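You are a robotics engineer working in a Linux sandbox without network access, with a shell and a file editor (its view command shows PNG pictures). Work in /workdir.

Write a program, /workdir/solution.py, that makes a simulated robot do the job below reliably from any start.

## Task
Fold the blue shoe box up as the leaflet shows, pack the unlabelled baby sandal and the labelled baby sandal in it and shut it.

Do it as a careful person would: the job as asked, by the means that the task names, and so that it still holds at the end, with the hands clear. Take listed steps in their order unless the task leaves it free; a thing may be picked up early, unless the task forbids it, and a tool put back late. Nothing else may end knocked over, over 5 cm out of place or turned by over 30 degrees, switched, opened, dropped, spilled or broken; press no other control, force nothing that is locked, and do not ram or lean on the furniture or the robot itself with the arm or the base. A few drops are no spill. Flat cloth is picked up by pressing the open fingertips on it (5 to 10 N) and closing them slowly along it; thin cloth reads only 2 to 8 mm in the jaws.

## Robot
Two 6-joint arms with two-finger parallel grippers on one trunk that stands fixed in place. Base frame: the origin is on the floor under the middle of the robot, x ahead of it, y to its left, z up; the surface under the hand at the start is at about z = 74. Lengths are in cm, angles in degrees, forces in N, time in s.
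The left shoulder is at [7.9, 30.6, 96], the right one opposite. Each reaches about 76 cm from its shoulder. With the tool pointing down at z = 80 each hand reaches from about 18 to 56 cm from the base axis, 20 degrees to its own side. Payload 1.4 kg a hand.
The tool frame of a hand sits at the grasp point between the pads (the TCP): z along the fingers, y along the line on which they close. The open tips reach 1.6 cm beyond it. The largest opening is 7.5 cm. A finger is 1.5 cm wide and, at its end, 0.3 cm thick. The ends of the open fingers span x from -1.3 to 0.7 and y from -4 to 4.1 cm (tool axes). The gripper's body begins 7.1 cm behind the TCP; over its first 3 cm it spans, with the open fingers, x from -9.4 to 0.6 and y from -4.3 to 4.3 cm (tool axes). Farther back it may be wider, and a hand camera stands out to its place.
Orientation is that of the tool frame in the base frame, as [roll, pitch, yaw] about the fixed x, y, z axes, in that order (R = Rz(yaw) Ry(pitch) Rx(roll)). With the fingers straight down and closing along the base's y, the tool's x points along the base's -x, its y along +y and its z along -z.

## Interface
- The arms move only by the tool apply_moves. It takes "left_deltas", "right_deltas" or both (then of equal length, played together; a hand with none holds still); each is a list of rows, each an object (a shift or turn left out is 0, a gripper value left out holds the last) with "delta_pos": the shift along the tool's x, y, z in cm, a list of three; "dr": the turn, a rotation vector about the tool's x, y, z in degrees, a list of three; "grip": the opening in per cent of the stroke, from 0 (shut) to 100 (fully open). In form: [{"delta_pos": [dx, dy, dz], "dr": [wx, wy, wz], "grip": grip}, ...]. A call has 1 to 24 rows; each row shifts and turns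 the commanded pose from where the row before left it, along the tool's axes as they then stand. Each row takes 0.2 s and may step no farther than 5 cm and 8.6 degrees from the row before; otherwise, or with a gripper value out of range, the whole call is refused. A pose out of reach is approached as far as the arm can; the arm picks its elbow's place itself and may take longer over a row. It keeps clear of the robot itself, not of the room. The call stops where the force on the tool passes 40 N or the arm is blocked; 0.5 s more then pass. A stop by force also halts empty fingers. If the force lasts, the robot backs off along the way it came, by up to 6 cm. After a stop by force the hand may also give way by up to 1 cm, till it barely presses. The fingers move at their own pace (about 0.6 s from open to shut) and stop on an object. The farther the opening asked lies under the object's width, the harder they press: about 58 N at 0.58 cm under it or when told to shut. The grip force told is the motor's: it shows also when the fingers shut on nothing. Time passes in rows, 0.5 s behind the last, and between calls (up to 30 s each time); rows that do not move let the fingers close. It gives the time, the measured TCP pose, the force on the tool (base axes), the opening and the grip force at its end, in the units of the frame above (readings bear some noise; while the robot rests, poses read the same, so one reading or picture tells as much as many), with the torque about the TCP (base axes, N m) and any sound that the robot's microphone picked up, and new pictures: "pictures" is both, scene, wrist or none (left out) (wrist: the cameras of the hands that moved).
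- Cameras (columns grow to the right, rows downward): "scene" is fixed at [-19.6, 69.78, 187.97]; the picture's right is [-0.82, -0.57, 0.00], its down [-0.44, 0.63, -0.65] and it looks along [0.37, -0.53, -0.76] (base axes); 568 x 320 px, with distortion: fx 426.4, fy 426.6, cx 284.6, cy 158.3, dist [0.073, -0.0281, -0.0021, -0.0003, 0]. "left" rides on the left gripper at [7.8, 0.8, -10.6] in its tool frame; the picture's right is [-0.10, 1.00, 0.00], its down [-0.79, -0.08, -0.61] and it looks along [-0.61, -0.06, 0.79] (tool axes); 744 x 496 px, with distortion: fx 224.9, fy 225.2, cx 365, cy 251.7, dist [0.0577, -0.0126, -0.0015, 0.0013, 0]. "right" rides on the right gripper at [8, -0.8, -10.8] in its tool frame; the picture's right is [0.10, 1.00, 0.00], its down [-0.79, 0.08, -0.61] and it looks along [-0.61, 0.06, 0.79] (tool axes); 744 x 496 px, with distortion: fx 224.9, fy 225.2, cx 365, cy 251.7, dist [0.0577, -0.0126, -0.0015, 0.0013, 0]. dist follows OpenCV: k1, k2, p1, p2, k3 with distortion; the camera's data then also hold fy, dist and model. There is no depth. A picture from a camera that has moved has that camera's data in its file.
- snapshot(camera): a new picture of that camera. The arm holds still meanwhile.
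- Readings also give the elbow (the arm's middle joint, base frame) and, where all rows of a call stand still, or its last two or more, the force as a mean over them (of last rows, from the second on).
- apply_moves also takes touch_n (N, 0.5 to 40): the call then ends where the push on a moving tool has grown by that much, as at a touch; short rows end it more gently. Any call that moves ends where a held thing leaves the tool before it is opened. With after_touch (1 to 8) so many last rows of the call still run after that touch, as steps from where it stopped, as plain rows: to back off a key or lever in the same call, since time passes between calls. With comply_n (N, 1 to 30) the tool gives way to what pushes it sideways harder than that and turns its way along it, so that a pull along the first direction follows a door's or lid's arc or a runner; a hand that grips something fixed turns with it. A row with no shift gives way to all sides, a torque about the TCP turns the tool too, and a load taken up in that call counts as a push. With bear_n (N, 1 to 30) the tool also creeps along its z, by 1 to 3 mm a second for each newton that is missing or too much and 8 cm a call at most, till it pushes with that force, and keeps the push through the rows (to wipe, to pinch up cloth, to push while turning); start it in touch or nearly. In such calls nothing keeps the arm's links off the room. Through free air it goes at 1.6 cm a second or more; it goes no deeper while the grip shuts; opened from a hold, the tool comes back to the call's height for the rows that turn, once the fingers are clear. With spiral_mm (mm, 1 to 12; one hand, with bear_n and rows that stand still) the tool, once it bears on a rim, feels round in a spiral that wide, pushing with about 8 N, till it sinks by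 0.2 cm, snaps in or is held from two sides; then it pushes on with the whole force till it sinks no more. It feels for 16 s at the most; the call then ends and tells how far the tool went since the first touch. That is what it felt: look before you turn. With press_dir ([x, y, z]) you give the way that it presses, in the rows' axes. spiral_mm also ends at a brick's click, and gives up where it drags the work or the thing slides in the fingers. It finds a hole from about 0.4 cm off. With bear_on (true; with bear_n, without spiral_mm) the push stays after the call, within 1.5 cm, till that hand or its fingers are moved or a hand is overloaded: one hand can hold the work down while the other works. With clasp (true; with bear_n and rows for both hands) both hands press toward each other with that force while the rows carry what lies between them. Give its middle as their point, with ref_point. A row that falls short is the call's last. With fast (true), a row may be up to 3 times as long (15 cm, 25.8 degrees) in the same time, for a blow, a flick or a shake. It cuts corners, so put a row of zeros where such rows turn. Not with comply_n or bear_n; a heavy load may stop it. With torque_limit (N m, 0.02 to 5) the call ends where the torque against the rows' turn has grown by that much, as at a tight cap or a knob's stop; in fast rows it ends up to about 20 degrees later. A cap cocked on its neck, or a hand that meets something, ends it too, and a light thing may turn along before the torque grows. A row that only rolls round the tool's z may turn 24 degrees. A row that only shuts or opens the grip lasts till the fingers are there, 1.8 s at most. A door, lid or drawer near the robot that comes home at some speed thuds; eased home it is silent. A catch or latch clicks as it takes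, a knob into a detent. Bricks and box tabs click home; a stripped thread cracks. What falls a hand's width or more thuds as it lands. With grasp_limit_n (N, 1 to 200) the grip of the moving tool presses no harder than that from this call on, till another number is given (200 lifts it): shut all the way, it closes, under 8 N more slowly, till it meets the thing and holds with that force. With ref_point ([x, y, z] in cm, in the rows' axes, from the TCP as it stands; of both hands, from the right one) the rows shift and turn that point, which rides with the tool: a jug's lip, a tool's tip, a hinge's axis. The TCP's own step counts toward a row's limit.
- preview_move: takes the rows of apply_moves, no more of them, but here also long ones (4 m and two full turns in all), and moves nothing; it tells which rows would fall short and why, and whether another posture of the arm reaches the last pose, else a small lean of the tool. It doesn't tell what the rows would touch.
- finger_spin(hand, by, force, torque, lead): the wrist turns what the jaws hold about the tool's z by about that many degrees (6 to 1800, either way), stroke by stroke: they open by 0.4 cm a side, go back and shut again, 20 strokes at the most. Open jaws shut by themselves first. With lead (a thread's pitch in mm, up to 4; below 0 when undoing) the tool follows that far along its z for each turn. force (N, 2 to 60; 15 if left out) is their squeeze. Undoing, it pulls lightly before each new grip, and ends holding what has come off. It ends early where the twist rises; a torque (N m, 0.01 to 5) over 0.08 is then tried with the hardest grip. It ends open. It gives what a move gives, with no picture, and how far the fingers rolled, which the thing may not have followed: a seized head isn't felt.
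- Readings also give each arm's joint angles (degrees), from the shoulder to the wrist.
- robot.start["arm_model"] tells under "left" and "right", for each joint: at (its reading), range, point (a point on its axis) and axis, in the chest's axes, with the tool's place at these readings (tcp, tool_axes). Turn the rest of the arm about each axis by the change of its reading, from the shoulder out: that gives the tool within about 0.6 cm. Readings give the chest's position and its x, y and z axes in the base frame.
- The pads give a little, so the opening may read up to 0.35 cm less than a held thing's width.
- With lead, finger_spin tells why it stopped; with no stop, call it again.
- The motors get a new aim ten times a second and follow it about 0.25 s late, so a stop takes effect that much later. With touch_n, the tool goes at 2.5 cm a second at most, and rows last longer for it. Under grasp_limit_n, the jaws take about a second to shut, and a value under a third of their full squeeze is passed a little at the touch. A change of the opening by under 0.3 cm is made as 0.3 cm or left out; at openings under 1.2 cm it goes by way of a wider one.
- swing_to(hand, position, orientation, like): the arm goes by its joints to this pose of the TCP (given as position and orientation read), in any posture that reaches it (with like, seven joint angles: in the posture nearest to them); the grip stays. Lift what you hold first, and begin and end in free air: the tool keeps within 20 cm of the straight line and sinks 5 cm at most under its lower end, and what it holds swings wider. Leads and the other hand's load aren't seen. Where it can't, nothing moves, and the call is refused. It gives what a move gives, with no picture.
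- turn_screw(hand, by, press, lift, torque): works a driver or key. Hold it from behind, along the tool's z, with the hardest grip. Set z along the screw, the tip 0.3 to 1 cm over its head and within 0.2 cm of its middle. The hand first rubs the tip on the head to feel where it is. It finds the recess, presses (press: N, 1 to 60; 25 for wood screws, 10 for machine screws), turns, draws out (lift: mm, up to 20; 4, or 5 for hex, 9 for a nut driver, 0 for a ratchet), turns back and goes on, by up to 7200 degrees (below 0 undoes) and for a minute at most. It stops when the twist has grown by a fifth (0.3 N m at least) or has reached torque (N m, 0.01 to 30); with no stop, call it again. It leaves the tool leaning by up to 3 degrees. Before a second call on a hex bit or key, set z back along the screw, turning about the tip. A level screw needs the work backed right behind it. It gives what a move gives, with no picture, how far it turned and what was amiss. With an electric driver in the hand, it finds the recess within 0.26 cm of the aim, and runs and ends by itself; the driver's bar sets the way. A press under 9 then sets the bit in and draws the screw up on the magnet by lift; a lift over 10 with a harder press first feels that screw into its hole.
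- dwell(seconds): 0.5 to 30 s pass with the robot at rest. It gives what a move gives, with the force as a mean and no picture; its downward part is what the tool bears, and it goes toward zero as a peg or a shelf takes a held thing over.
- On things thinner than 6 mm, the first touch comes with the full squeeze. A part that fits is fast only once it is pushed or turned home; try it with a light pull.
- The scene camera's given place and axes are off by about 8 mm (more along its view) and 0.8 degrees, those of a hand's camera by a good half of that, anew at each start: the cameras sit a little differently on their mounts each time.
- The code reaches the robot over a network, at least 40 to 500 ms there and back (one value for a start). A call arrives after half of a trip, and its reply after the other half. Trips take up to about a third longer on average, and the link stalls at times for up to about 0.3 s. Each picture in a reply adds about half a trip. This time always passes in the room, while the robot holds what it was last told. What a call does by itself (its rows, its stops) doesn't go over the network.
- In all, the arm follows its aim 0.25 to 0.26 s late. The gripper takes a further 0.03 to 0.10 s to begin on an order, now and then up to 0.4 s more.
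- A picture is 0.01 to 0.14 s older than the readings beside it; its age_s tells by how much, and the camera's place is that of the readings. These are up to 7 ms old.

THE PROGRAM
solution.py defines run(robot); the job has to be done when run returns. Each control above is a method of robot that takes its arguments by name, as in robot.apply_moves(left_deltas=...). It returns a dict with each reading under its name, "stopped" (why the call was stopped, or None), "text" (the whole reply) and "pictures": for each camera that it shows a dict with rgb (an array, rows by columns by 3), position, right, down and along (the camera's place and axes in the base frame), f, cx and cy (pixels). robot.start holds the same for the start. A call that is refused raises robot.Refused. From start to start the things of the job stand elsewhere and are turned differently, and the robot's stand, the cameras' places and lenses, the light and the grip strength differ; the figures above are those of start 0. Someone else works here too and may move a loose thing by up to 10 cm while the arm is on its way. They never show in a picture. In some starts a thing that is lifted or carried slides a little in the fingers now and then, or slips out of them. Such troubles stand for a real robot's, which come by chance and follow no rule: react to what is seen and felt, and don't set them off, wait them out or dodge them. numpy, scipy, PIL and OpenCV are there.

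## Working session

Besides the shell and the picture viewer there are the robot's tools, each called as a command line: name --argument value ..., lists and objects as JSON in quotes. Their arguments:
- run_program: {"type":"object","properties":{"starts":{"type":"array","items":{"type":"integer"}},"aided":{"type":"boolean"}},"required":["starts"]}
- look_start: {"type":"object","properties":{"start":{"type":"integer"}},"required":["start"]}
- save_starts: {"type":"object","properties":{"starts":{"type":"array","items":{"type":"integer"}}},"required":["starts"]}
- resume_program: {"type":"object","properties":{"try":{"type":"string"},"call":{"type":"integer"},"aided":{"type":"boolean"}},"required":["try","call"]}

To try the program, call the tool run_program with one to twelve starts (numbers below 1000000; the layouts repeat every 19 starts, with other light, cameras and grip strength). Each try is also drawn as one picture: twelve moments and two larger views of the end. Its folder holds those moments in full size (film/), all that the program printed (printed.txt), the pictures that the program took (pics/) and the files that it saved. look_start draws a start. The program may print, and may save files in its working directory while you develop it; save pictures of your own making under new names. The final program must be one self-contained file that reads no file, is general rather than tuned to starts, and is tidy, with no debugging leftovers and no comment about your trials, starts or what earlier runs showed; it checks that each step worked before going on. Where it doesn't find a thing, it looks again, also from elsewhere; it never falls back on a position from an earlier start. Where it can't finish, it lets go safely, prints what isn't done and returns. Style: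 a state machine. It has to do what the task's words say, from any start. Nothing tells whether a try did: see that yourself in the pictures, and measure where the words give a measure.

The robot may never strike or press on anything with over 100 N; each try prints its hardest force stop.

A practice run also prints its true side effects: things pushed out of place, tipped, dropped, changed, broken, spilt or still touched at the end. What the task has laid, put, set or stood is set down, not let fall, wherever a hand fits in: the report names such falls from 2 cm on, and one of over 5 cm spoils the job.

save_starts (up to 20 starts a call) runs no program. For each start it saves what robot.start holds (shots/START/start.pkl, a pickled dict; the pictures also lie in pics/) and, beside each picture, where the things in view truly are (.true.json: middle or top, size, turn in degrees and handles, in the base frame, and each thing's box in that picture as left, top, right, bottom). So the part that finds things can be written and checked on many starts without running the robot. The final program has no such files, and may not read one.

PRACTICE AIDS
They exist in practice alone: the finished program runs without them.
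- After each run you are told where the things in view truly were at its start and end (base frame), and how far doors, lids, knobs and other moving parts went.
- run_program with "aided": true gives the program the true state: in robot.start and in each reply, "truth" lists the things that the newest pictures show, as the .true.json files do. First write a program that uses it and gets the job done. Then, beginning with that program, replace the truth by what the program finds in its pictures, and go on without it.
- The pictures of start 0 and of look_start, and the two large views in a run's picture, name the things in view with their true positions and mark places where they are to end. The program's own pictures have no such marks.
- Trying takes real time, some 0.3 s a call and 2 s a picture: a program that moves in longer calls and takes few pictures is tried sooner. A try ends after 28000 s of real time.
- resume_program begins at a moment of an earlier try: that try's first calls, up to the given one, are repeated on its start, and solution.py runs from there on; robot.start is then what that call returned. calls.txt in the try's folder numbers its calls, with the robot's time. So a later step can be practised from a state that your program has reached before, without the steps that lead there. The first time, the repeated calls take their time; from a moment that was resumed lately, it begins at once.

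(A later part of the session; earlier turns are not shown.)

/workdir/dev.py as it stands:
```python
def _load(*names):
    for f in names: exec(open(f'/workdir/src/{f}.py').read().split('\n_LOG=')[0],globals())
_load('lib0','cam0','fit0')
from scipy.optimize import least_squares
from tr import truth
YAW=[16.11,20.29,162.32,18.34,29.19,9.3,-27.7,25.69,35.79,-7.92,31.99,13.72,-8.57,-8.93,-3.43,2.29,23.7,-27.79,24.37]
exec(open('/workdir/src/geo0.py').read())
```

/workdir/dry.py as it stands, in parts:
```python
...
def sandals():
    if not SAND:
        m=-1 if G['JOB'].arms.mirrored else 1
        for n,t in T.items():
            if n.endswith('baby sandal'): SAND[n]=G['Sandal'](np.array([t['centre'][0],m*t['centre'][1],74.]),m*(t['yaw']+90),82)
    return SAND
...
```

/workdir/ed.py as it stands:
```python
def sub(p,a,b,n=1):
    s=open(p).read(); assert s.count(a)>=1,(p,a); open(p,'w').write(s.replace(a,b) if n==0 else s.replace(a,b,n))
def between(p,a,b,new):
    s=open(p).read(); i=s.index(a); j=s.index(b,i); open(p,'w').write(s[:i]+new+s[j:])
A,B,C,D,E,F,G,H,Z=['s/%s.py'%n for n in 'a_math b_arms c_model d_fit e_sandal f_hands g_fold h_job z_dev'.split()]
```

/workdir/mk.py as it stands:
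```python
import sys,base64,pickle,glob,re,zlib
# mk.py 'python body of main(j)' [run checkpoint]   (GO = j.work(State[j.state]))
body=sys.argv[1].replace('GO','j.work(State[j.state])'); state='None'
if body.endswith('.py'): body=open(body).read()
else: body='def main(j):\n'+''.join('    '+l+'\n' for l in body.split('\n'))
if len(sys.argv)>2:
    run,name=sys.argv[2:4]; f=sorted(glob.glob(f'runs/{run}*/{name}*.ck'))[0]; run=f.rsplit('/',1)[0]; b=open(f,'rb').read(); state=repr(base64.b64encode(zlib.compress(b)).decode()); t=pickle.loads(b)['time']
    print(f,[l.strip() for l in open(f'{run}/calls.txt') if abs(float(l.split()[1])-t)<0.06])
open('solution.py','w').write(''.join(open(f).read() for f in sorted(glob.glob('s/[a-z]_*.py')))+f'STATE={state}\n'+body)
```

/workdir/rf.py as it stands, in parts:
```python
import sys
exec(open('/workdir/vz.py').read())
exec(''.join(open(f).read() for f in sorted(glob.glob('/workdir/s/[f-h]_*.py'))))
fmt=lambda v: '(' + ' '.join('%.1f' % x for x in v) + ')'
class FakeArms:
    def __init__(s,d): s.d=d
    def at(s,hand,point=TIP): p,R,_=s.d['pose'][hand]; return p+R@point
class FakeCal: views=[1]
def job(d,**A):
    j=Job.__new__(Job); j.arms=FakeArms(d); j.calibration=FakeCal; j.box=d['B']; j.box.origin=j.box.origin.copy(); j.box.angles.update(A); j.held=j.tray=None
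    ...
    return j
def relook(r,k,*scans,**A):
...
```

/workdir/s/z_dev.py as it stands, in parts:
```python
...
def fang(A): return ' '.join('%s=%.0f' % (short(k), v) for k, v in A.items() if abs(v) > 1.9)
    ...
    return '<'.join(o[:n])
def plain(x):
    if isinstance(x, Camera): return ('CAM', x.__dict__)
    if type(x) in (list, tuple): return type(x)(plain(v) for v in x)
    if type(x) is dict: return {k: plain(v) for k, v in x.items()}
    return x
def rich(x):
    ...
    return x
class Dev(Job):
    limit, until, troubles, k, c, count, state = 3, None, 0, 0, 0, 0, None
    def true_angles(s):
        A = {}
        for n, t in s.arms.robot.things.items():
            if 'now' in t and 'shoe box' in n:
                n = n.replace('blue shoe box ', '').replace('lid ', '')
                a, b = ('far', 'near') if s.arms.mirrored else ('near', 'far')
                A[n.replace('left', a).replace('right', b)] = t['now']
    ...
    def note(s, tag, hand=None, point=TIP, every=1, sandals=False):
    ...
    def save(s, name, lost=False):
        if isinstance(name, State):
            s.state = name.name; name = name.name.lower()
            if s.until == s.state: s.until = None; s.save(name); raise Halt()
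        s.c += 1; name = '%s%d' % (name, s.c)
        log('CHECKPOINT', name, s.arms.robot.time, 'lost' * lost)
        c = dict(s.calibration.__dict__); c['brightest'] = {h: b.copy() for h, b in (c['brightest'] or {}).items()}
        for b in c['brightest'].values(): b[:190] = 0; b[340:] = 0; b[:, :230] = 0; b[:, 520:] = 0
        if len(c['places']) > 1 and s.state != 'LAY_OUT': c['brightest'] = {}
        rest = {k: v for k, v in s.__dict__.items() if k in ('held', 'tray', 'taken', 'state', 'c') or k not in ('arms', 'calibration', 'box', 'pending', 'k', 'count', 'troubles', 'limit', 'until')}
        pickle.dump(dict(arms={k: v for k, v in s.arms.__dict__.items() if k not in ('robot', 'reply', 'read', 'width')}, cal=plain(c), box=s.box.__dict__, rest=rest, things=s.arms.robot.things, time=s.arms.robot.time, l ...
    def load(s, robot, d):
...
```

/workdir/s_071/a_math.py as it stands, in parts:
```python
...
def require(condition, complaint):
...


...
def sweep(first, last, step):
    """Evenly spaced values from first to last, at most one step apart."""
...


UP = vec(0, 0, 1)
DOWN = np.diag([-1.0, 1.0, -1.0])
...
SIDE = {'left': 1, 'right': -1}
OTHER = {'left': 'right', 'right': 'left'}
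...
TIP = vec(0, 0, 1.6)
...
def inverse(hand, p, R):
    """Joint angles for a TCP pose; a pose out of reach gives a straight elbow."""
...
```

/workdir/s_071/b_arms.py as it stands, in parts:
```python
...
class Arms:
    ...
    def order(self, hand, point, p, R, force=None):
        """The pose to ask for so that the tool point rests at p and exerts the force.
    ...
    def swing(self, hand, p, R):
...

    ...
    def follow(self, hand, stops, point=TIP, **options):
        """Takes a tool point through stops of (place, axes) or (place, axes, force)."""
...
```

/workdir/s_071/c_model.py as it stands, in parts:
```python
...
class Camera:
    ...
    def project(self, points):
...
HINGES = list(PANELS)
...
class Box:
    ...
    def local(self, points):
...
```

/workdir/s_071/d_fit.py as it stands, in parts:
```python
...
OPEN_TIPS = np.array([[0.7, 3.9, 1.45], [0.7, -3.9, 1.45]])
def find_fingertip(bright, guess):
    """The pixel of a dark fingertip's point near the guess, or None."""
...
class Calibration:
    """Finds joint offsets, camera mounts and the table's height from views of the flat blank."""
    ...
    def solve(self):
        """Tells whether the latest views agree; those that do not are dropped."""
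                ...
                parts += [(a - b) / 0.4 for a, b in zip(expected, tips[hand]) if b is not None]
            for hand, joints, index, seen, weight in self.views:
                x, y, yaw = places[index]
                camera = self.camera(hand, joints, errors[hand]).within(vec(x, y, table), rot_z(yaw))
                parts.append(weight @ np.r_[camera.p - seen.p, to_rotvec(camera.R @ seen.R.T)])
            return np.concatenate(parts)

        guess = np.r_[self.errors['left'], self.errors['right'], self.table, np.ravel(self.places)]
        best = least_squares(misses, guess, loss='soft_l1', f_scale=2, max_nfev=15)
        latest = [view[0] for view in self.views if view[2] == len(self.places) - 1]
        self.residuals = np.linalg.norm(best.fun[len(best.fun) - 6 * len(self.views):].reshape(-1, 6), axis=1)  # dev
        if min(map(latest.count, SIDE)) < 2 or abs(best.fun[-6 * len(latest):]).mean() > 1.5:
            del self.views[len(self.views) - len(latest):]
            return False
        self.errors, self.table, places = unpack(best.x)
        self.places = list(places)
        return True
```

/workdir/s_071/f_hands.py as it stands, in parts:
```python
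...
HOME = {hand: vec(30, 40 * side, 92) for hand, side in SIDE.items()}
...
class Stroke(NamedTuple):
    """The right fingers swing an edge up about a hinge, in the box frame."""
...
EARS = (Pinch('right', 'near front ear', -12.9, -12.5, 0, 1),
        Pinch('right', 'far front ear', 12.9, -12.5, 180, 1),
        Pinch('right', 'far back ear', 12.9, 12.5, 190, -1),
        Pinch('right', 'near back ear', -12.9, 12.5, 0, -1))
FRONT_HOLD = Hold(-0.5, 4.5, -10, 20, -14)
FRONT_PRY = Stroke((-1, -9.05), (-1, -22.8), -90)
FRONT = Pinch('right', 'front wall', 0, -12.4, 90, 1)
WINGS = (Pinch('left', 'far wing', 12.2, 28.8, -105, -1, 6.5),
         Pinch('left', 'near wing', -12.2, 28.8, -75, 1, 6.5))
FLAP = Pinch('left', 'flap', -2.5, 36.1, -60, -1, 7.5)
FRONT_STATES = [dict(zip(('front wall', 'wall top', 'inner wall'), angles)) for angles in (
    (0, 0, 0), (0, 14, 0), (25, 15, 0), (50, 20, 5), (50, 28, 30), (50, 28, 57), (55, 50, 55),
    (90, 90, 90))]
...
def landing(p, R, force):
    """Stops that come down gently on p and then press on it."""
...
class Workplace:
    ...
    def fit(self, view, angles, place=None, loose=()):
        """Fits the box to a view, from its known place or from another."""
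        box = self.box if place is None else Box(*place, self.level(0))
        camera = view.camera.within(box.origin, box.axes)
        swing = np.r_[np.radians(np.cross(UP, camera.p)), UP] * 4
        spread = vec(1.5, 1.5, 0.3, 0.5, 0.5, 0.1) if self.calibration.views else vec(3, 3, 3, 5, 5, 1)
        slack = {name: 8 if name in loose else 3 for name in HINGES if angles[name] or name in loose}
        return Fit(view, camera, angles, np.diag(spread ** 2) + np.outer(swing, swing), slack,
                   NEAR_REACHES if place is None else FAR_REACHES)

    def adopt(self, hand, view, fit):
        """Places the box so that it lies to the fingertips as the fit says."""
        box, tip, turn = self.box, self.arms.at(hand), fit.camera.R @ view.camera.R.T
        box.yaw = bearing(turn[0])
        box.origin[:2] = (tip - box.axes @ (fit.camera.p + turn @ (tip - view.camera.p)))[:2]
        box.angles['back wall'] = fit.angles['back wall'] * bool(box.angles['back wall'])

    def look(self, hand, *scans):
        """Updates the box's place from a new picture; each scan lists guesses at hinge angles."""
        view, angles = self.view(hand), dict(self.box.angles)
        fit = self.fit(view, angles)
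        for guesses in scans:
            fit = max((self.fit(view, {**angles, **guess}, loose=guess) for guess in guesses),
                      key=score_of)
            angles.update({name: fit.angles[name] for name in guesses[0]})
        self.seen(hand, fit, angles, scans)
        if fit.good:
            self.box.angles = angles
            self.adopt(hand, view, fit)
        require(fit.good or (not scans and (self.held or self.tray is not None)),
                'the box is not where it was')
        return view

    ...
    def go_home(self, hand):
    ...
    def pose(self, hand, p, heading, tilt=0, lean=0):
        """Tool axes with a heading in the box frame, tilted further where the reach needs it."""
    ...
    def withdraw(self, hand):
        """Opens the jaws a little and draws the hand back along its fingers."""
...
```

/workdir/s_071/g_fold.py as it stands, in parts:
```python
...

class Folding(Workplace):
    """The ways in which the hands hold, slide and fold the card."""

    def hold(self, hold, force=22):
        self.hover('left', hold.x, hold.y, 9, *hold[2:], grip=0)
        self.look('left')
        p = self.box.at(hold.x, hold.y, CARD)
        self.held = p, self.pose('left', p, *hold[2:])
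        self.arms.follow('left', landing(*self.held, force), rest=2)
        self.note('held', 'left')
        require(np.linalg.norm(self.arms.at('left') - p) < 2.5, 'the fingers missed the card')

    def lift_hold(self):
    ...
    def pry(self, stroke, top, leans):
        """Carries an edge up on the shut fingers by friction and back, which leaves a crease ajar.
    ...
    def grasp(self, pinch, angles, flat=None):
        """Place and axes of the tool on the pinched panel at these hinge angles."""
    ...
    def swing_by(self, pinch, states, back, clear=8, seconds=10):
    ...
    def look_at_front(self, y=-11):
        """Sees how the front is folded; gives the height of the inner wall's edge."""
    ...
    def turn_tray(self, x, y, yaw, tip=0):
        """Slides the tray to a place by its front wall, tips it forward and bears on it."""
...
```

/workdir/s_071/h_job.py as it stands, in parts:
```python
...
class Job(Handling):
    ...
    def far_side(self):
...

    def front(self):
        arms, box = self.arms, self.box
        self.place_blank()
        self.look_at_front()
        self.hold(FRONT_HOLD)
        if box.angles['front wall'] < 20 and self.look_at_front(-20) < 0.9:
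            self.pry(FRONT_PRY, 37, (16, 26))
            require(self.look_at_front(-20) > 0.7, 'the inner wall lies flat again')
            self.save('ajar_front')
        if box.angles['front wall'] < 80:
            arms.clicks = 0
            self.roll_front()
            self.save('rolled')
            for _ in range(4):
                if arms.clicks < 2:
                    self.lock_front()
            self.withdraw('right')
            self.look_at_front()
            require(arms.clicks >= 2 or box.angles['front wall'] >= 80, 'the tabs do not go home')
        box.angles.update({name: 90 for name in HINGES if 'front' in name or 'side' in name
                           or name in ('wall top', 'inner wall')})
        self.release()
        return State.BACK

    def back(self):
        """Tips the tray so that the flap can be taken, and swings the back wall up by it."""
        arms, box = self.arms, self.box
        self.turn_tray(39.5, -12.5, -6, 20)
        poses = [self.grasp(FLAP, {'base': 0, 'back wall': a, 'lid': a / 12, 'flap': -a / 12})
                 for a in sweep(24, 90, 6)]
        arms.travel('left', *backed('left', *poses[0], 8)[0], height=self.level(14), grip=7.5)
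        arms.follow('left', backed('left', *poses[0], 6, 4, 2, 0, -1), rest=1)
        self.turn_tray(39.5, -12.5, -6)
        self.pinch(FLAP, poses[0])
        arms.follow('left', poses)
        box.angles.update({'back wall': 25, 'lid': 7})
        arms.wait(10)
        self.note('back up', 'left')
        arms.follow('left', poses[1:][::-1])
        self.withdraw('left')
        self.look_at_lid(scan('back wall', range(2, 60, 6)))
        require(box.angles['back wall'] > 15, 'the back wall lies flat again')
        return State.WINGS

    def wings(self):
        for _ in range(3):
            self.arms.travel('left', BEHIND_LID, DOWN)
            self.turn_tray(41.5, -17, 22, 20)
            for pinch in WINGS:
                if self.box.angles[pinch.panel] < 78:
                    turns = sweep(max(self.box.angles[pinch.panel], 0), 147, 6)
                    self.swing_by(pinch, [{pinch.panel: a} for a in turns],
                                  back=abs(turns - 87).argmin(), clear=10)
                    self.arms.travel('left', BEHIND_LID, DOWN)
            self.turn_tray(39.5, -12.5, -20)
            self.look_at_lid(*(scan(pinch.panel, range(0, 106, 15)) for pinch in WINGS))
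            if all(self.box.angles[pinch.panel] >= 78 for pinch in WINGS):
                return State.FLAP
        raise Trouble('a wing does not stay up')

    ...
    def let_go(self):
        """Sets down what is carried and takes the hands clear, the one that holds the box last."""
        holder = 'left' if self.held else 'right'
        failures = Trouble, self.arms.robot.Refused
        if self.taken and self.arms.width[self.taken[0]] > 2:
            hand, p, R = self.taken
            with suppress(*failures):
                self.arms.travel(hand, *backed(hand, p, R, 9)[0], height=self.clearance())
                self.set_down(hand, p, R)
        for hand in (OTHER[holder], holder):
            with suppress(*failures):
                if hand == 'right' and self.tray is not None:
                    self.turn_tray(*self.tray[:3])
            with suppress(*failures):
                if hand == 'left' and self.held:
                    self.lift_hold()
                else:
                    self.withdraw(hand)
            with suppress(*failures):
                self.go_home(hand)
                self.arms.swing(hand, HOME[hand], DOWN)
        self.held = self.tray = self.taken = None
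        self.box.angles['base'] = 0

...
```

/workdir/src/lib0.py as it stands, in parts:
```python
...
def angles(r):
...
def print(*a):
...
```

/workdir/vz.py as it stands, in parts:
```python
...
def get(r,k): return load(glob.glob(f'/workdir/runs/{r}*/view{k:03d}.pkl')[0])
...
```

```bash
cd /workdir && cat > t17.py <<'E'
exec(open('rf.py').read())
import time
src=open('s/z_dev.py').read(); exec(src[src.index('def plain'):src.index('class Dev')])
for f in ['runs/072_start8/lay_out4.ck','runs/072_start6/lay_out3.ck','runs/072_start2/lay_out3.ck','runs/072_start0/lay_out3.ck']+sorted(glob.glob('runs/072_start*/far_side[46].ck')):
    d=pickle.load(open(f,'rb')); c=Calibration.__new__(Calibration); c.__dict__.update(rich(d['cal']))
    if not c.brightest: c.brightest=rich(pickle.load(open(sorted(glob.glob(f.rsplit('/',1)[0]+'/lay_out*.ck'))[0],'rb'))['cal'])['brightest']
    old=c.errors; c.errors={h:np.zeros(12) for h in SIDE}; t=time.time(); ok=c.solve()
    print(f,ok,'%.1fs'%(time.time()-t),c.residuals,'%.2f'%c.table)
    for h in SIDE: print('   ',old[h][:6],c.errors[h], [find_fingertip(c.brightest[h], pixel) is not None for pixel in c.mounts[h].project(OPEN_TIPS)])
E
python3 - <<'E'
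from ed import *
sub(D,"""        best = least_squares(misses, guess, loss='soft_l1', f_scale=2, max_nfev=15)
""","""        guess = least_squares(misses, guess, method='lm', ftol=1e-3).x
        best = least_squares(misses, guess, loss='soft_l1', f_scale=2, x_scale='jac', ftol=1e-3)
""")
E
python3 t17.py; python3 - <<'E'
import pickle
s=pickle.load(open('/workdir/shots/6/start.pkl','rb'))
for j in s['arm_model']['left']['joints'] if 'joints' in s['arm_model']['left'] else s['arm_model']['left']: print(j)
E
```

```text
runs/072_start8/lay_out4.ck True 0.3s [1.3 2.5 1.6 0.5 1.6 1.  1.2 1. ] 74.10
    [ 1.  -0.3 -0.2 -0.2  0.3  1.6] [-1.6  0.2 -0.7 -1.4  1.7  2.   0.3  0.1  0.1  0.   0.3  0.1] [True, True]
    [-0.   0.1 -0.1 -0.1  0.2 -0.6] [-1.6 -0.5  0.9  0.3 -0.1 -3.2 -0.3 -0.2 -0.1  0.1 -0.5 -0. ] [True, True]
runs/072_start6/lay_out3.ck True 0.2s [1.5 1.6 2.  1.8 0.9 0.9 1.7 1.5] 74.09
    [ 0.7  0.3  0.3  0.5  0.2 -0.1] [ 2.   0.   0.1  2.5  0.4  2.8 -0.1  0.3 -0.4  0.  -0.4  0.1] [True, True]
    [-0.4 -0.1 -0.2 -0.4 -0.6  0.3] [ 1.4 -0.3 -0.1 -1.8 -0.6  2.8  0.6  0.4 -0.4 -0.1  0.  -0.2] [True, True]
runs/072_start2/lay_out3.ck True 0.2s [1.3 1.1 1.5 0.5 1.  1.7 1.5 1. ] 74.07
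    [ 0.2 -0.2 -0.1 -0.1  0.4 -0.4] [ 0.5 -0.1 -0.3 -1.5 -0.1 -3.4 -0.8 -0.2  1.1  0.1 -0.1  0. ] [True, True]
    [ 1.1 -0.4 -0.5 -0.6  0.1  0.7] [ 0.2 -0.1  0.2 -2.7 -0.3  0.2 -0.1  0.3 -0.4  0.2 -0.2  0.1] [True, True]
runs/072_start0/lay_out3.ck True 0.2s [1.  2.1 2.4 0.9 1.3 1.  1.8 1.8] 73.90
    [-0.4 -0.4 -0.5 -1.   1.6  0.5] [-1.2  0.1 -0.2 -2.8  2.9 -0.1  0.3  0.2 -1.2  0.1  0.2 -0. ] [True, True]
    [-0.  -0.4 -0.5 -0.5 -0.6 -0.2] [-1.1  0.1 -0.2 -1.1 -1.3 -0.8 -0.8 -0.1  0.9  0.  -0.1  0.4] [True, True]
runs/072_start0/far_side4.ck True 0.5s [0.8 2.4 2.5 0.6 1.5 0.7 1.4 2.2 2.  1.2 2.1 1.6 0.9 1.6 1.1 1.7] 73.95
    [-1.5 -0.5  0.6 -3.   3.1  0.6] [-1.5 -0.5  0.6 -3.   3.1  0.6  0.3  0.3 -1.2  0.2  0.1  0. ] [True, True]
    [-0.6 -0.4  0.5 -1.3 -1.3 -1.1] [-0.6 -0.4  0.5 -1.3 -1.3 -1.1 -0.8 -0.   0.9  0.1 -0.1  0.4] [True, True]
runs/072_start2/far_side4.ck True 0.5s [1.9 1.  1.3 1.4 1.1 2.  1.3 1.3 1.1 1.9 2.3 0.5 1.2 1.5 1.6 1.6] 74.00
    [ 0.4  0.5 -0.9 -1.3 -0.  -3.7] [ 0.4  0.5 -1.  -1.3 -0.  -3.7 -0.8 -0.2  1.1  0.  -0.   0. ] [True, True]
    [ 0.1 -0.1  0.1 -2.7 -0.2 -0. ] [ 0.1 -0.1  0.2 -2.7 -0.2 -0.  -0.2  0.3 -0.4  0.2 -0.2  0.2] [True, True]
runs/072_start2/far_side6.ck True 0.5s [1.9 1.  1.3 1.4 1.1 2.  1.3 1.3 1.1 1.9 2.3 0.5 1.2 1.5 1.6 1.6] 74.00
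    [ 0.4  0.5 -0.9 -1.3 -0.  -3.7] [ 0.4  0.5 -1.  -1.3 -0.  -3.7 -0.8 -0.2  1.1  0.  -0.   0. ] [True, True]
    [ 0.1 -0.1  0.1 -2.7 -0.2 -0. ] [ 0.1 -0.1  0.2 -2.7 -0.2 -0.  -0.2  0.3 -0.4  0.2 -0.2  0.2] [True, True]
runs/072_start6/far_side4.ck True 0.5s [1.8 1.5 1.8 2.1 0.8 0.9 1.6 1.6 1.3 2.  2.  1.8 1.  1.5 1.5 1.3] 74.16
    [ 2.1 -0.1  0.2  2.7  0.4  2.7] [ 2.1 -0.1  0.2  2.7  0.4  2.7 -0.1  0.4 -0.4  0.  -0.4  0.1] [True, True]
    [ 1.6 -0.4  0.1 -1.8 -0.6  2.7] [ 1.5 -0.4  0.1 -1.8 -0.6  2.6  0.6  0.4 -0.4 -0.   0.1 -0.2] [True, True]
runs/072_start8/far_side6.ck True 0.5s [1.5 2.6 1.4 0.5 1.3 1.3 1.2 1.5 2.1 2.  2.9 1.4 0.8 1.7 1.  1.7] 74.21
    [-1.5 -0.1 -0.2 -1.7  1.8  1.9] [-1.5 -0.1 -0.2 -1.7  1.8  2.   0.3  0.1  0.1  0.1  0.3  0.1] [True, True]
    [-1.5 -0.5  0.8  0.4 -0.2 -3.2] [-1.5 -0.5  0.8  0.4 -0.2 -3.2 -0.2 -0.2 -0.1  0.2 -0.5 -0. ] [True, True]
at
range
point
axis
slides
tcp
tool_axes
```

```bash
cd /workdir && cat > t18.py <<'E'
exec(open('rf.py').read())
s=pickle.load(open('/workdir/shots/6/start.pkl','rb')); print(s['arm_model']['left']['range'], s['arm_model']['left']['at'])
d=get('072_start6',39); b=d['B']; print(b.place, fang(b.angles))
j=job(d)
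for BW,L in ((32,7),(26,7),(30,-2),(22,-2)):
  b.angles.update({'back wall':BW,'lid':L})
  for w in WINGS:
    Q=np.array([inverse('left',p-R@TIP,R) for p,R in [j.grasp(w,{w.panel:a}) for a in sweep(0,147,6)]]); print(BW,L,w.panel,Q.min(0),Q.max(0))
E
python3 t18.py; grep -n "joint 4" -r runs/072_start6/calls.txt | head -3; sed -n '/ 736\./,/ 744\./p' runs/072_start6/calls.txt | cut -c1-200
```

```text
[[-148.0, 173.0], [-88.0, 118.0], [0.0, 0.0], [2.0, 175.0], [-88.0, 88.0], [2.0, 178.0], [-118.0, 118.0]] [-21.43, 6.25, 0.0, 104.94, 69.06, 90.98, -21.42]
[ 41.5 -17.   22. ] B=20 FW=90 WT=90 IW=90 BW=32 L=7 NS=90 NFE=90 NBE=92 FS=90 FFE=90 FBE=91
32 7 far wing [-48.4  16.3  13.8  50.8 -33.3 -74.2] [-17.   62.   87.4  98.    4.5  37.2]
32 7 near wing [-79.2  -0.1  60.8  37.3 -21.3 -79.8] [-41.3  29.8 114.9  74.2  20.5  29.7]
26 7 far wing [-46.4   7.9  37.7  39.  -38.5 -74.9] [-14.   47.6 102.   82.5   1.7  34.4]
26 7 near wing [-80.5  -6.8  80.7  26.1 -24.7 -79.3] [-38.8  18.3 127.2  60.5  22.2  28. ]
30 -2 far wing [-45.1   3.2  54.3  31.1 -42.8 -74.9] [-12.3  40.  110.   71.4  -0.6  33.1]
30 -2 near wing [-81.3 -10.4  90.6  17.7 -27.6 -79.3] [-37.2  12.1 134.2  52.4  23.6  27.4]
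22 -2 far wing [-41.9  -5.   76.7  15.8 -50.3 -75.4] [ -8.3  33.  126.3  55.2  -5.2  29.7]
22 -2 near wing [-83.4 -15.8 109.8   0.8 -33.3 -79. ] [-33.3   3.2 149.   37.3  26.5  25.5]
283 736.3 s apply_moves
284 740.9 s apply_moves
285 741.2 s snapshot
286 743.6 s apply_moves
287 744.7 s apply_moves
```

```bash
cd /workdir && python3 - <<'E'
from ed import *
sub(G,"""        self.held = p, self.pose('left', p, *hold[2:])
        self.arms.follow('left', landing(*self.held, force), rest=2)
""","""        self.held = p, self.pose('left', p, *hold[2:])
        while np.linalg.norm(self.arms.order('left', TIP, *self.held, -force * UP)[0] - p) > MOST_GIVE:
            force -= 1
        self.arms.follow('left', landing(*self.held, force), rest=2)
""")
sub(G,"self.note('held', 'left')","self.note('held %d' % force, 'left')")
sub(G,"class Folding(Workplace):","MOST_GIVE = 11.5  # an arm that stays farther behind its command counts as blocked\n\n\nclass Folding(Workplace):")
sub(F,"""        slack = {name: 8 if name in loose else 3 for name in HINGES if angles[name] or name in loose}
""","""        slack = {name: 3 for name in HINGES if angles[name]}
        slack.update(dict.fromkeys(SWAYING if angles['back wall'] else (), 5))
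        slack.update(dict.fromkeys(loose, 8))
""")
sub(F,"""        box.angles['back wall'] = fit.angles['back wall'] * bool(box.angles['back wall'])
""","""        if box.angles['back wall']:
            box.angles.update({name: fit.angles[name] for name in SWAYING})
""")
sub(F,"""        fit = self.fit(view, angles)
        for guesses in scans:
""","""        back = angles['back wall']
        fit = max((self.fit(view, {**angles, 'back wall': back + more})
                   for more in ((0, -9, 9) if back else (0,))), key=score_of)
        for guesses in scans:
""")
sub(F,"FRONT_STATES =","SWAYING = 'back wall', 'lid'  # once raised, these rest at another angle after every touch\nFRONT_STATES =")
sub(F,"FRONT_PRY = Stroke((-1, -9.05), (-1, -22.8), -90)\n","")
sub(F,"(0, 0, 0), (0, 14, 0), (25, 15, 0),","(0, 0, 0), (12, 2, 0), (25, 15, 0),")
sub(H,"'back wall': 25, 'lid': 7","'back wall': 25, 'lid': 3")
sub(H,"""            self.turn_tray(41.5, -17, 22, 20)
""","""            self.turn_tray(41.5, -17, 22, np.clip(49 - sum(map(self.box.angles.get, SWAYING)), 0, 25))
""")
sub(H,"""        self.hold(FRONT_HOLD)
        if box.angles['front wall'] < 20 and self.look_at_front(-20) < 0.9:
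            self.pry(FRONT_PRY, 37, (16, 26))
            require(self.look_at_front(-20) > 0.7, 'the inner wall lies flat again')
            self.save('ajar_front')
        if box.angles['front wall'] < 80:
            arms.clicks = 0
""","""        if box.angles['front wall'] < 20 and self.look_at_front(-20) < 1.2:
            self.loosen_front()
            require(self.look_at_front(-20) > 0.9, 'the front wall lies flat again')
            self.save('ajar_front')
        self.go_home('right')
        self.hold(FRONT_HOLD)
        if box.angles['front wall'] < 80:
            self.look_at_front(-20)
            arms.clicks = 0
""")
sub(H,"    def front(self):",'''    def loosen_front(self):
        """Tips the blank forward by an ear, so that the table creases the front wall."""
        self.swing_by(EARS[0], [{'base': a, 'front wall': a} for a in sweep(0, 38, 4)], back=0)
        self.box.angles['front wall'] = 12

    def front(self):''')
between(H,"        for hand in (OTHER[holder], holder):","        self.held = self.tray = self.taken = None","""        for hand in (OTHER[holder], holder):
            with suppress(*failures):
                if hand == 'right' and self.tray is not None:
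                    self.turn_tray(*self.tray[:3])
            with suppress(*failures):
                if hand == 'left' and self.held:
                    self.lift_hold()
                else:
                    self.withdraw(hand)
            with suppress(*failures):
                self.go_home(hand)
            with suppress(*failures):
                self.arms.swing(hand, HOME[hand], DOWN)
""")
E
cat dry.py | head -70; python3 dry.py 0 | grep -v card | tail
```

```text
import sys,os,pickle,numpy as np,base64,warnings
from scipy.spatial.transform import Rotation as Rot
warnings.simplefilter('ignore')
os.makedirs('/tmp/dry',exist_ok=True); src=open('/workdir/solution.py').read(); os.chdir('/tmp/dry')
G={}; exec(compile(src,'/workdir/solution.py','exec'),G); st=int(sys.argv[1]) if len(sys.argv)>1 else 15
LIM=float(sys.argv[2]) if len(sys.argv)>2 else 1.5
sys.path.insert(0,'/workdir'); from tr import truth
import dev as D
SEQ={}; G['DRY']=True; J=G['Dev']; T=truth(st)
class FakeFit: good=True; score=1
def look(j,hand,*scans):
    if scans and len(scans[0][0])==3:
        k=SEQ['F']=SEQ.get('F',-1)+1; j.box.angles.update(G['FRONT_STATES'][[0,0,1,-1][min(k,3)]]); scans=()
    for n in [n for g in scans for n in g[0]]:
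        k=SEQ[n]=SEQ.get(n,-1)+1
        seq=[12,86] if "side" in n else [25] if n=="back wall" else [67] if n=="flap" else [11] if n=='wall top' else [90] if n=='lid' else [85]
        j.box.angles[n]=seq[min(k,len(seq)-1)]
    return G['View'].__new__(G['View'])
J.look=look; J.seen=lambda *a:None
def fit(j,*a,**k): f=FakeFit(); f.angles=j.box.angles; return f
J.fit=fit
def adopt(j,*a):
    if not SEQ.get('found'): SEQ['found']=1; j.box.put(j.true_box()[:3])
J.adopt=adopt if not G.get('STATE') else lambda *a:None
G['best_places']=lambda *a:[(1,(0,0,0))]
C=G['Calibration']; C.add_view=lambda *a:None; C.solve=lambda s:True
SAND={}
def sandals():
    if not SAND:
        m=-1 if G['JOB'].arms.mirrored else 1
        for n,t in T.items():
            if n.endswith('baby sandal'): SAND[n]=G['Sandal'](np.array([t['centre'][0],m*t['centre'][1],74.]),m*(t['yaw']+90),82)
    return SAND
G['see_sandals']=lambda v,z:list(sandals().values())
sd=J.set_down
def set_down(j,hand,p,R):
    n=min(sandals(),key=lambda n:np.linalg.norm(SAND[n].p-j.taken[1])); SAND[n]=G['Sandal'](np.r_[p[:2],74],G['bearing'](-R[:,0]),82); print('   set down',n,p.round(1)); sd(j,hand,p,R)
J.set_down=set_down
def contents(j):
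    j.hover('right',0,0,15,90); k=sum(max(abs(j.box.local(s.p)))<9 for s in sandals().values()); return [k>0,k>1],[]
J.contents=contents
fs=J.free_spot
def free_spot(j,hand,views): return fs(j,hand,[G['View'](*j.arms.seen(j.arms.robot.start['pictures'][n])) for n in ('scene',j.arms.real(hand))])
J.free_spot=free_spot
A=G['Arms']; order=A.order
class Pose(tuple): pass
def noforce(s,hand,point,p,R,force=None):
    o=Pose(order(s,hand,point,p,R,force*np.array([1,1,0]) if os.environ.get('SLIP') and force is not None else None))
    o.forced=order(s,hand,point,p,R,force); return o
A.order=noforce
from scipy.spatial import cKDTree
def linkgap(a,b):
    cut=lambda S:(S[0][S[1]>=9],S[1][S[1]>=9])
    return min(D.gap(cut(a),b),D.gap(a,cut(b)))
play=A.play; LAST={}
def checked(s,paths,**k):
    w=(9,); b=99
    for goals in list(zip(*paths.values()))[::-2][::-1]:
        for h,g in zip(paths,goals): LAST[h]=getattr(g,'forced',g)
        S={h:D.arm_skin(h,*LAST.get(h,s.sent[h]),s.width[h]) for h in ('left','right')}; w=min(w,linkgap(*S.values()))
        for h in paths: X,I=S[h]; b=min(b,X[(I<9)&(X[:,2]<84.5),0].min(initial=99))
    if b<18: print(where(),'| command body %.1f'%b)
    if w[0]<LIM+1: print(where(),'| command',float(w[0]),w[1:])
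    return play(s,paths,**k)
A.play=checked
def where():
    f=sys._getframe(); o=[]
    while f:
        if f.f_code.co_filename.endswith('solution.py') and isinstance(f.f_locals.get('self'),G['Job']) and f.f_code.co_name!='work': o.append(f.f_code.co_name+':'+str(f.f_lineno)+(' '+str(f.f_locals['name']) if 'name' in f.f_locals and not o else ''))
        f=f.f_back
    state, lost = getattr(self, state.name.lower())(), False
                  ~~~~~~~~~~~~~~~~~~~~~~~~~~~~~~~~~^^
  File "/workdir/solution.py", line 1728, in pack
    if sum(sandal.area for sandal in inside) > 135:
       ~~~^^^^^^^^^^^^^^^^^^^^^^^^^^^^^^^^^^
  File "/workdir/solution.py", line 1728, in <genexpr>
    if sum(sandal.area for sandal in inside) > 135:
           ^^^^^^^^^^^
AttributeError: 'list' object has no attribute 'area'
```

```bash
cd /workdir && python3 - <<'E'
from ed import *
sub('dry.py',"[[0,0,1,-1][min(k,3)]]","[[0,0,1,1,-1][min(k,4)]]")
sub('dry.py',"k=sum(max(abs(j.box.local(s.p)))<9 for s in sandals().values()); return [k>0,k>1],[]","return [s for s in sandals().values() if max(abs(j.box.local(s.p)))<9]")
E
python3 mk.py 'j.limit=2; GO'; python3 dry.py 0 | tail -30; python3 mk.py 'j.limit=2; GO' 072_start0 front9
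```

```text
   set down labelled baby sandal [ 36.  -52.   75.8]
slide:1106 < place_blank:1132 < lay_out:1589 | command body 17.2
hold:1079 < front:1674 | card 0.6 ('left', 'f1up')
roll_front:1303 < front:1678 | card 1.1 ('right', 'f2up')
lock_front:1316 < front:1682 | card 1.1 ('right', 'plate')
lock_front:1316 < front:1682 | card 0.1 ('right', 'plate')
lock_front:1316 < front:1682 | card 0.1 ('right', 'plate')
lock_front:1316 < front:1682 | card 0.1 ('right', 'plate')
lock_front:1316 < front:1682 | card 0.1 ('right', 'plate')
lock_front:1316 < front:1682 | card 0.1 ('right', 'plate')
withdraw:1060 < front:1683 | card 0.6 ('right', 'plate')
lift_hold:1085 < release:1091 < front:1688 | card 0.5 ('left', 'f1up')
back:1698 | card 0.3 ('left', 'f2up')
withdraw:1060 < back:1706 | card 1.1 ('left', 'f1up')
turn_tray:1345 < wings:1714 | card 1.1 ('right', 'f2up')
bend:1247 < swing_by:1267 < wings:1718 | card 0.7 ('left', 'plate')
bend:1247 < swing_by:1267 < wings:1718 | card 0.1 ('left', 'plate')
bend:1250 < swing_by:1267 < wings:1718 | card 0.2 ('left', 'plate')
bend:1247 < swing_by:1267 < wings:1718 | card 0.7 ('left', 'plate')
bend:1247 < swing_by:1267 < wings:1718 | card 0.1 ('left', 'plate')
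bend:1250 < swing_by:1267 < wings:1718 | card 0.2 ('left', 'plate')
pinch:1229 < take:1242 < swing_by:1266 | card 1.1 ('left', 'f1up')
bend:1247 < swing_by:1267 < flap:1733 | card 1.1 ('left', 'f1up')
   set down unlabelled baby sandal [41.  -5.6 76. ]
set_down:1484 < stow:1543 < pack:1756 | card 0.5 ('left', 'f1up')
   set down labelled baby sandal [ 37.5 -11.6  76. ]
set_down:1484 < stow:1543 < pack:1756 | card 0.5 ('right', 'f2up')
lower_lid:1377 < shut:1772 | card 0.1 ('left', 'f1up')
The sandals are packed and the box is shut.
dry ok 330 calls 842 s
runs/072_start0/front9.ck ['215 583.4 s apply_moves']
```

resume_program --try "072_start0" --call 215 --aided true

```text
start 0: the program ran to its end; ended at 1046 s after 199 calls; force stops 0; side effects: none; picture: runs/073_start0/film.png
truly, at the start (base frame, cm): blue shoe box middle [31.4, -10.7, 74.1], turned 16.0 degrees; unlabelled baby sandal middle [35.3, 29.6, 76.6], turned 50.0 degrees; blue shoe box inside top [31.4, -10.6, 74.2], turned 16.0 degrees; labelled baby sandal middle [31.6, -47.9, 76.6], turned -98.0 degrees; blue shoe box inner wall middle [36.9, -29.5, 74.1], turned to -0.0 degrees (shut 90.0, open 0.0); blue shoe box wall top middle [35.9, -26.1, 74.1], turned to -0.0 degrees (shut 90.0, open 0.0); folded child t-shirt middle [35.1, 55.8, 79.1], turned -90.0 degrees; blue shoe box front wall middle [34.9, -22.6, 74.1], turned to -0.0 degrees (shut 90.0, open 0.0); folded child t-shirt middle [35.3, 56.5, 77.1], turned -89.0 degrees; folded child t-shirt middle [34.1, 55.9, 75.0], turned -91.0 degrees; blue shoe box left front ear middle [23.2, -25.3, 74.1], turned to -0.0 degrees (shut 90.0, open 0.0); blue shoe box right front ear middle [46.1, -18.7, 74.1],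 turned to -0.0 degrees (shut 90.0, open 0.0); blue shoe box lid flap middle [21.5, 23.7, 74.1], turned to 0.0 degrees (shut 90.0, open 0.0); blue shoe box left side middle [19.9, -14.0, 74.1], turned to -0.0 degrees (shut 90.0, open 0.0); blue shoe box right side middle [42.9, -7.4, 74.1], turned to -0.0 degrees (shut 90.0, open 0.0); blue shoe box right lid wing middle [35.0, 16.1, 74.1], turned to 0.0 degrees (shut 90.0, open 0.0)
truly, at the end (base frame, cm): blue shoe box middle [38.9, -8.5, 74.1], turned -27.0 degrees; unlabelled baby sandal middle [41.2, -5.1, 76.9], turned 63.0 degrees; labelled baby sandal middle [37.0, -11.2, 76.9], turned -115.0 degrees; folded child t-shirt middle [35.1, 55.8, 79.1], turned -90.0 degrees; folded child t-shirt middle [35.3, 56.5, 77.1], turned -89.0 degrees; folded child t-shirt middle [34.1, 55.9, 75.0], turned -91.0 degrees; blue shoe box wall top middle [35.0, -16.3, 80.8], turned to 80.0 degrees (shut 90.0, open 0.0); blue shoe box front wall middle [34.9, -16.6, 77.5], turned to 89.7 degrees (shut 90.0, open 0.0); blue shoe box inner wall middle [35.1, -16.0, 77.6], turned to 99.3 degrees (shut 90.0, open 0.0); blue shoe box lid flap middle [35.3, -15.7, 77.4], turned to 86.6 degrees (shut 90.0, open 0.0); blue shoe box lid middle [39.2, -7.9, 80.5], turned to 93.4 degrees (shut 90.0, open 0.0); blue shoe box right side middle [46.7, -12.4, 77.5], turned to 89.5 degrees (shut 90.0, open 0.0); blue shoe box right lid wing middle [46.5, -11.9, 77.9], turned to 88.5 degrees (shut 90.0, open 0.0); blue shoe box left lid wing middle [31.7, -4.5, 77.9], turned to 88.5 degrees (shut 90.0, open 0.0); blue shoe box left side middle [31.2, -4.6, 77.5], turned to 89.5 degrees (shut 90.0, open 0.0); blue shoe box left back ear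 middle [37.8, 1.9, 77.5], turned to 89.8 degrees (shut 90.0, open 0.0)
truly, parts that move: blue shoe box inner wall turns from 90 (shut) to 0 (open) degrees: -0 at the start, -0 to 122.8 on the way, 99.3 at the end; blue shoe box wall top turns from 90 (shut) to 0 (open) degrees: -0 at the start, -0 to 84.6 on the way, 80 at the end; blue shoe box front wall turns from 90 (shut) to 0 (open) degrees: -0 at the start, -0.1 to 91.6 on the way, 89.7 at the end; blue shoe box left front ear turns from 90 (shut) to 0 (open) degrees: -0 at the start, -14.6 to 145.5 on the way, 89.6 at the end; blue shoe box right front ear turns from 90 (shut) to 0 (open) degrees: -0 at the start, -28.2 to 146.2 on the way, 89.6 at the end; blue shoe box lid flap turns from 90 (shut) to 0 (open) degrees: 0 at the start, -7 to 115.5 on the way, 86.6 at the end; blue shoe box left side turns from 90 (shut) to 0 (open) degrees: -0 at the start, -0 to 143.5 on the way, 89.5 at the end; blue shoe box right side turns from 90 (shut) to 0 (open) degrees: -0 at the start, -0 to 148.7 on the way, 89.5 at the end
folding the wings of the lid: a move fell short
The sandals are packed and the box is shut.
```

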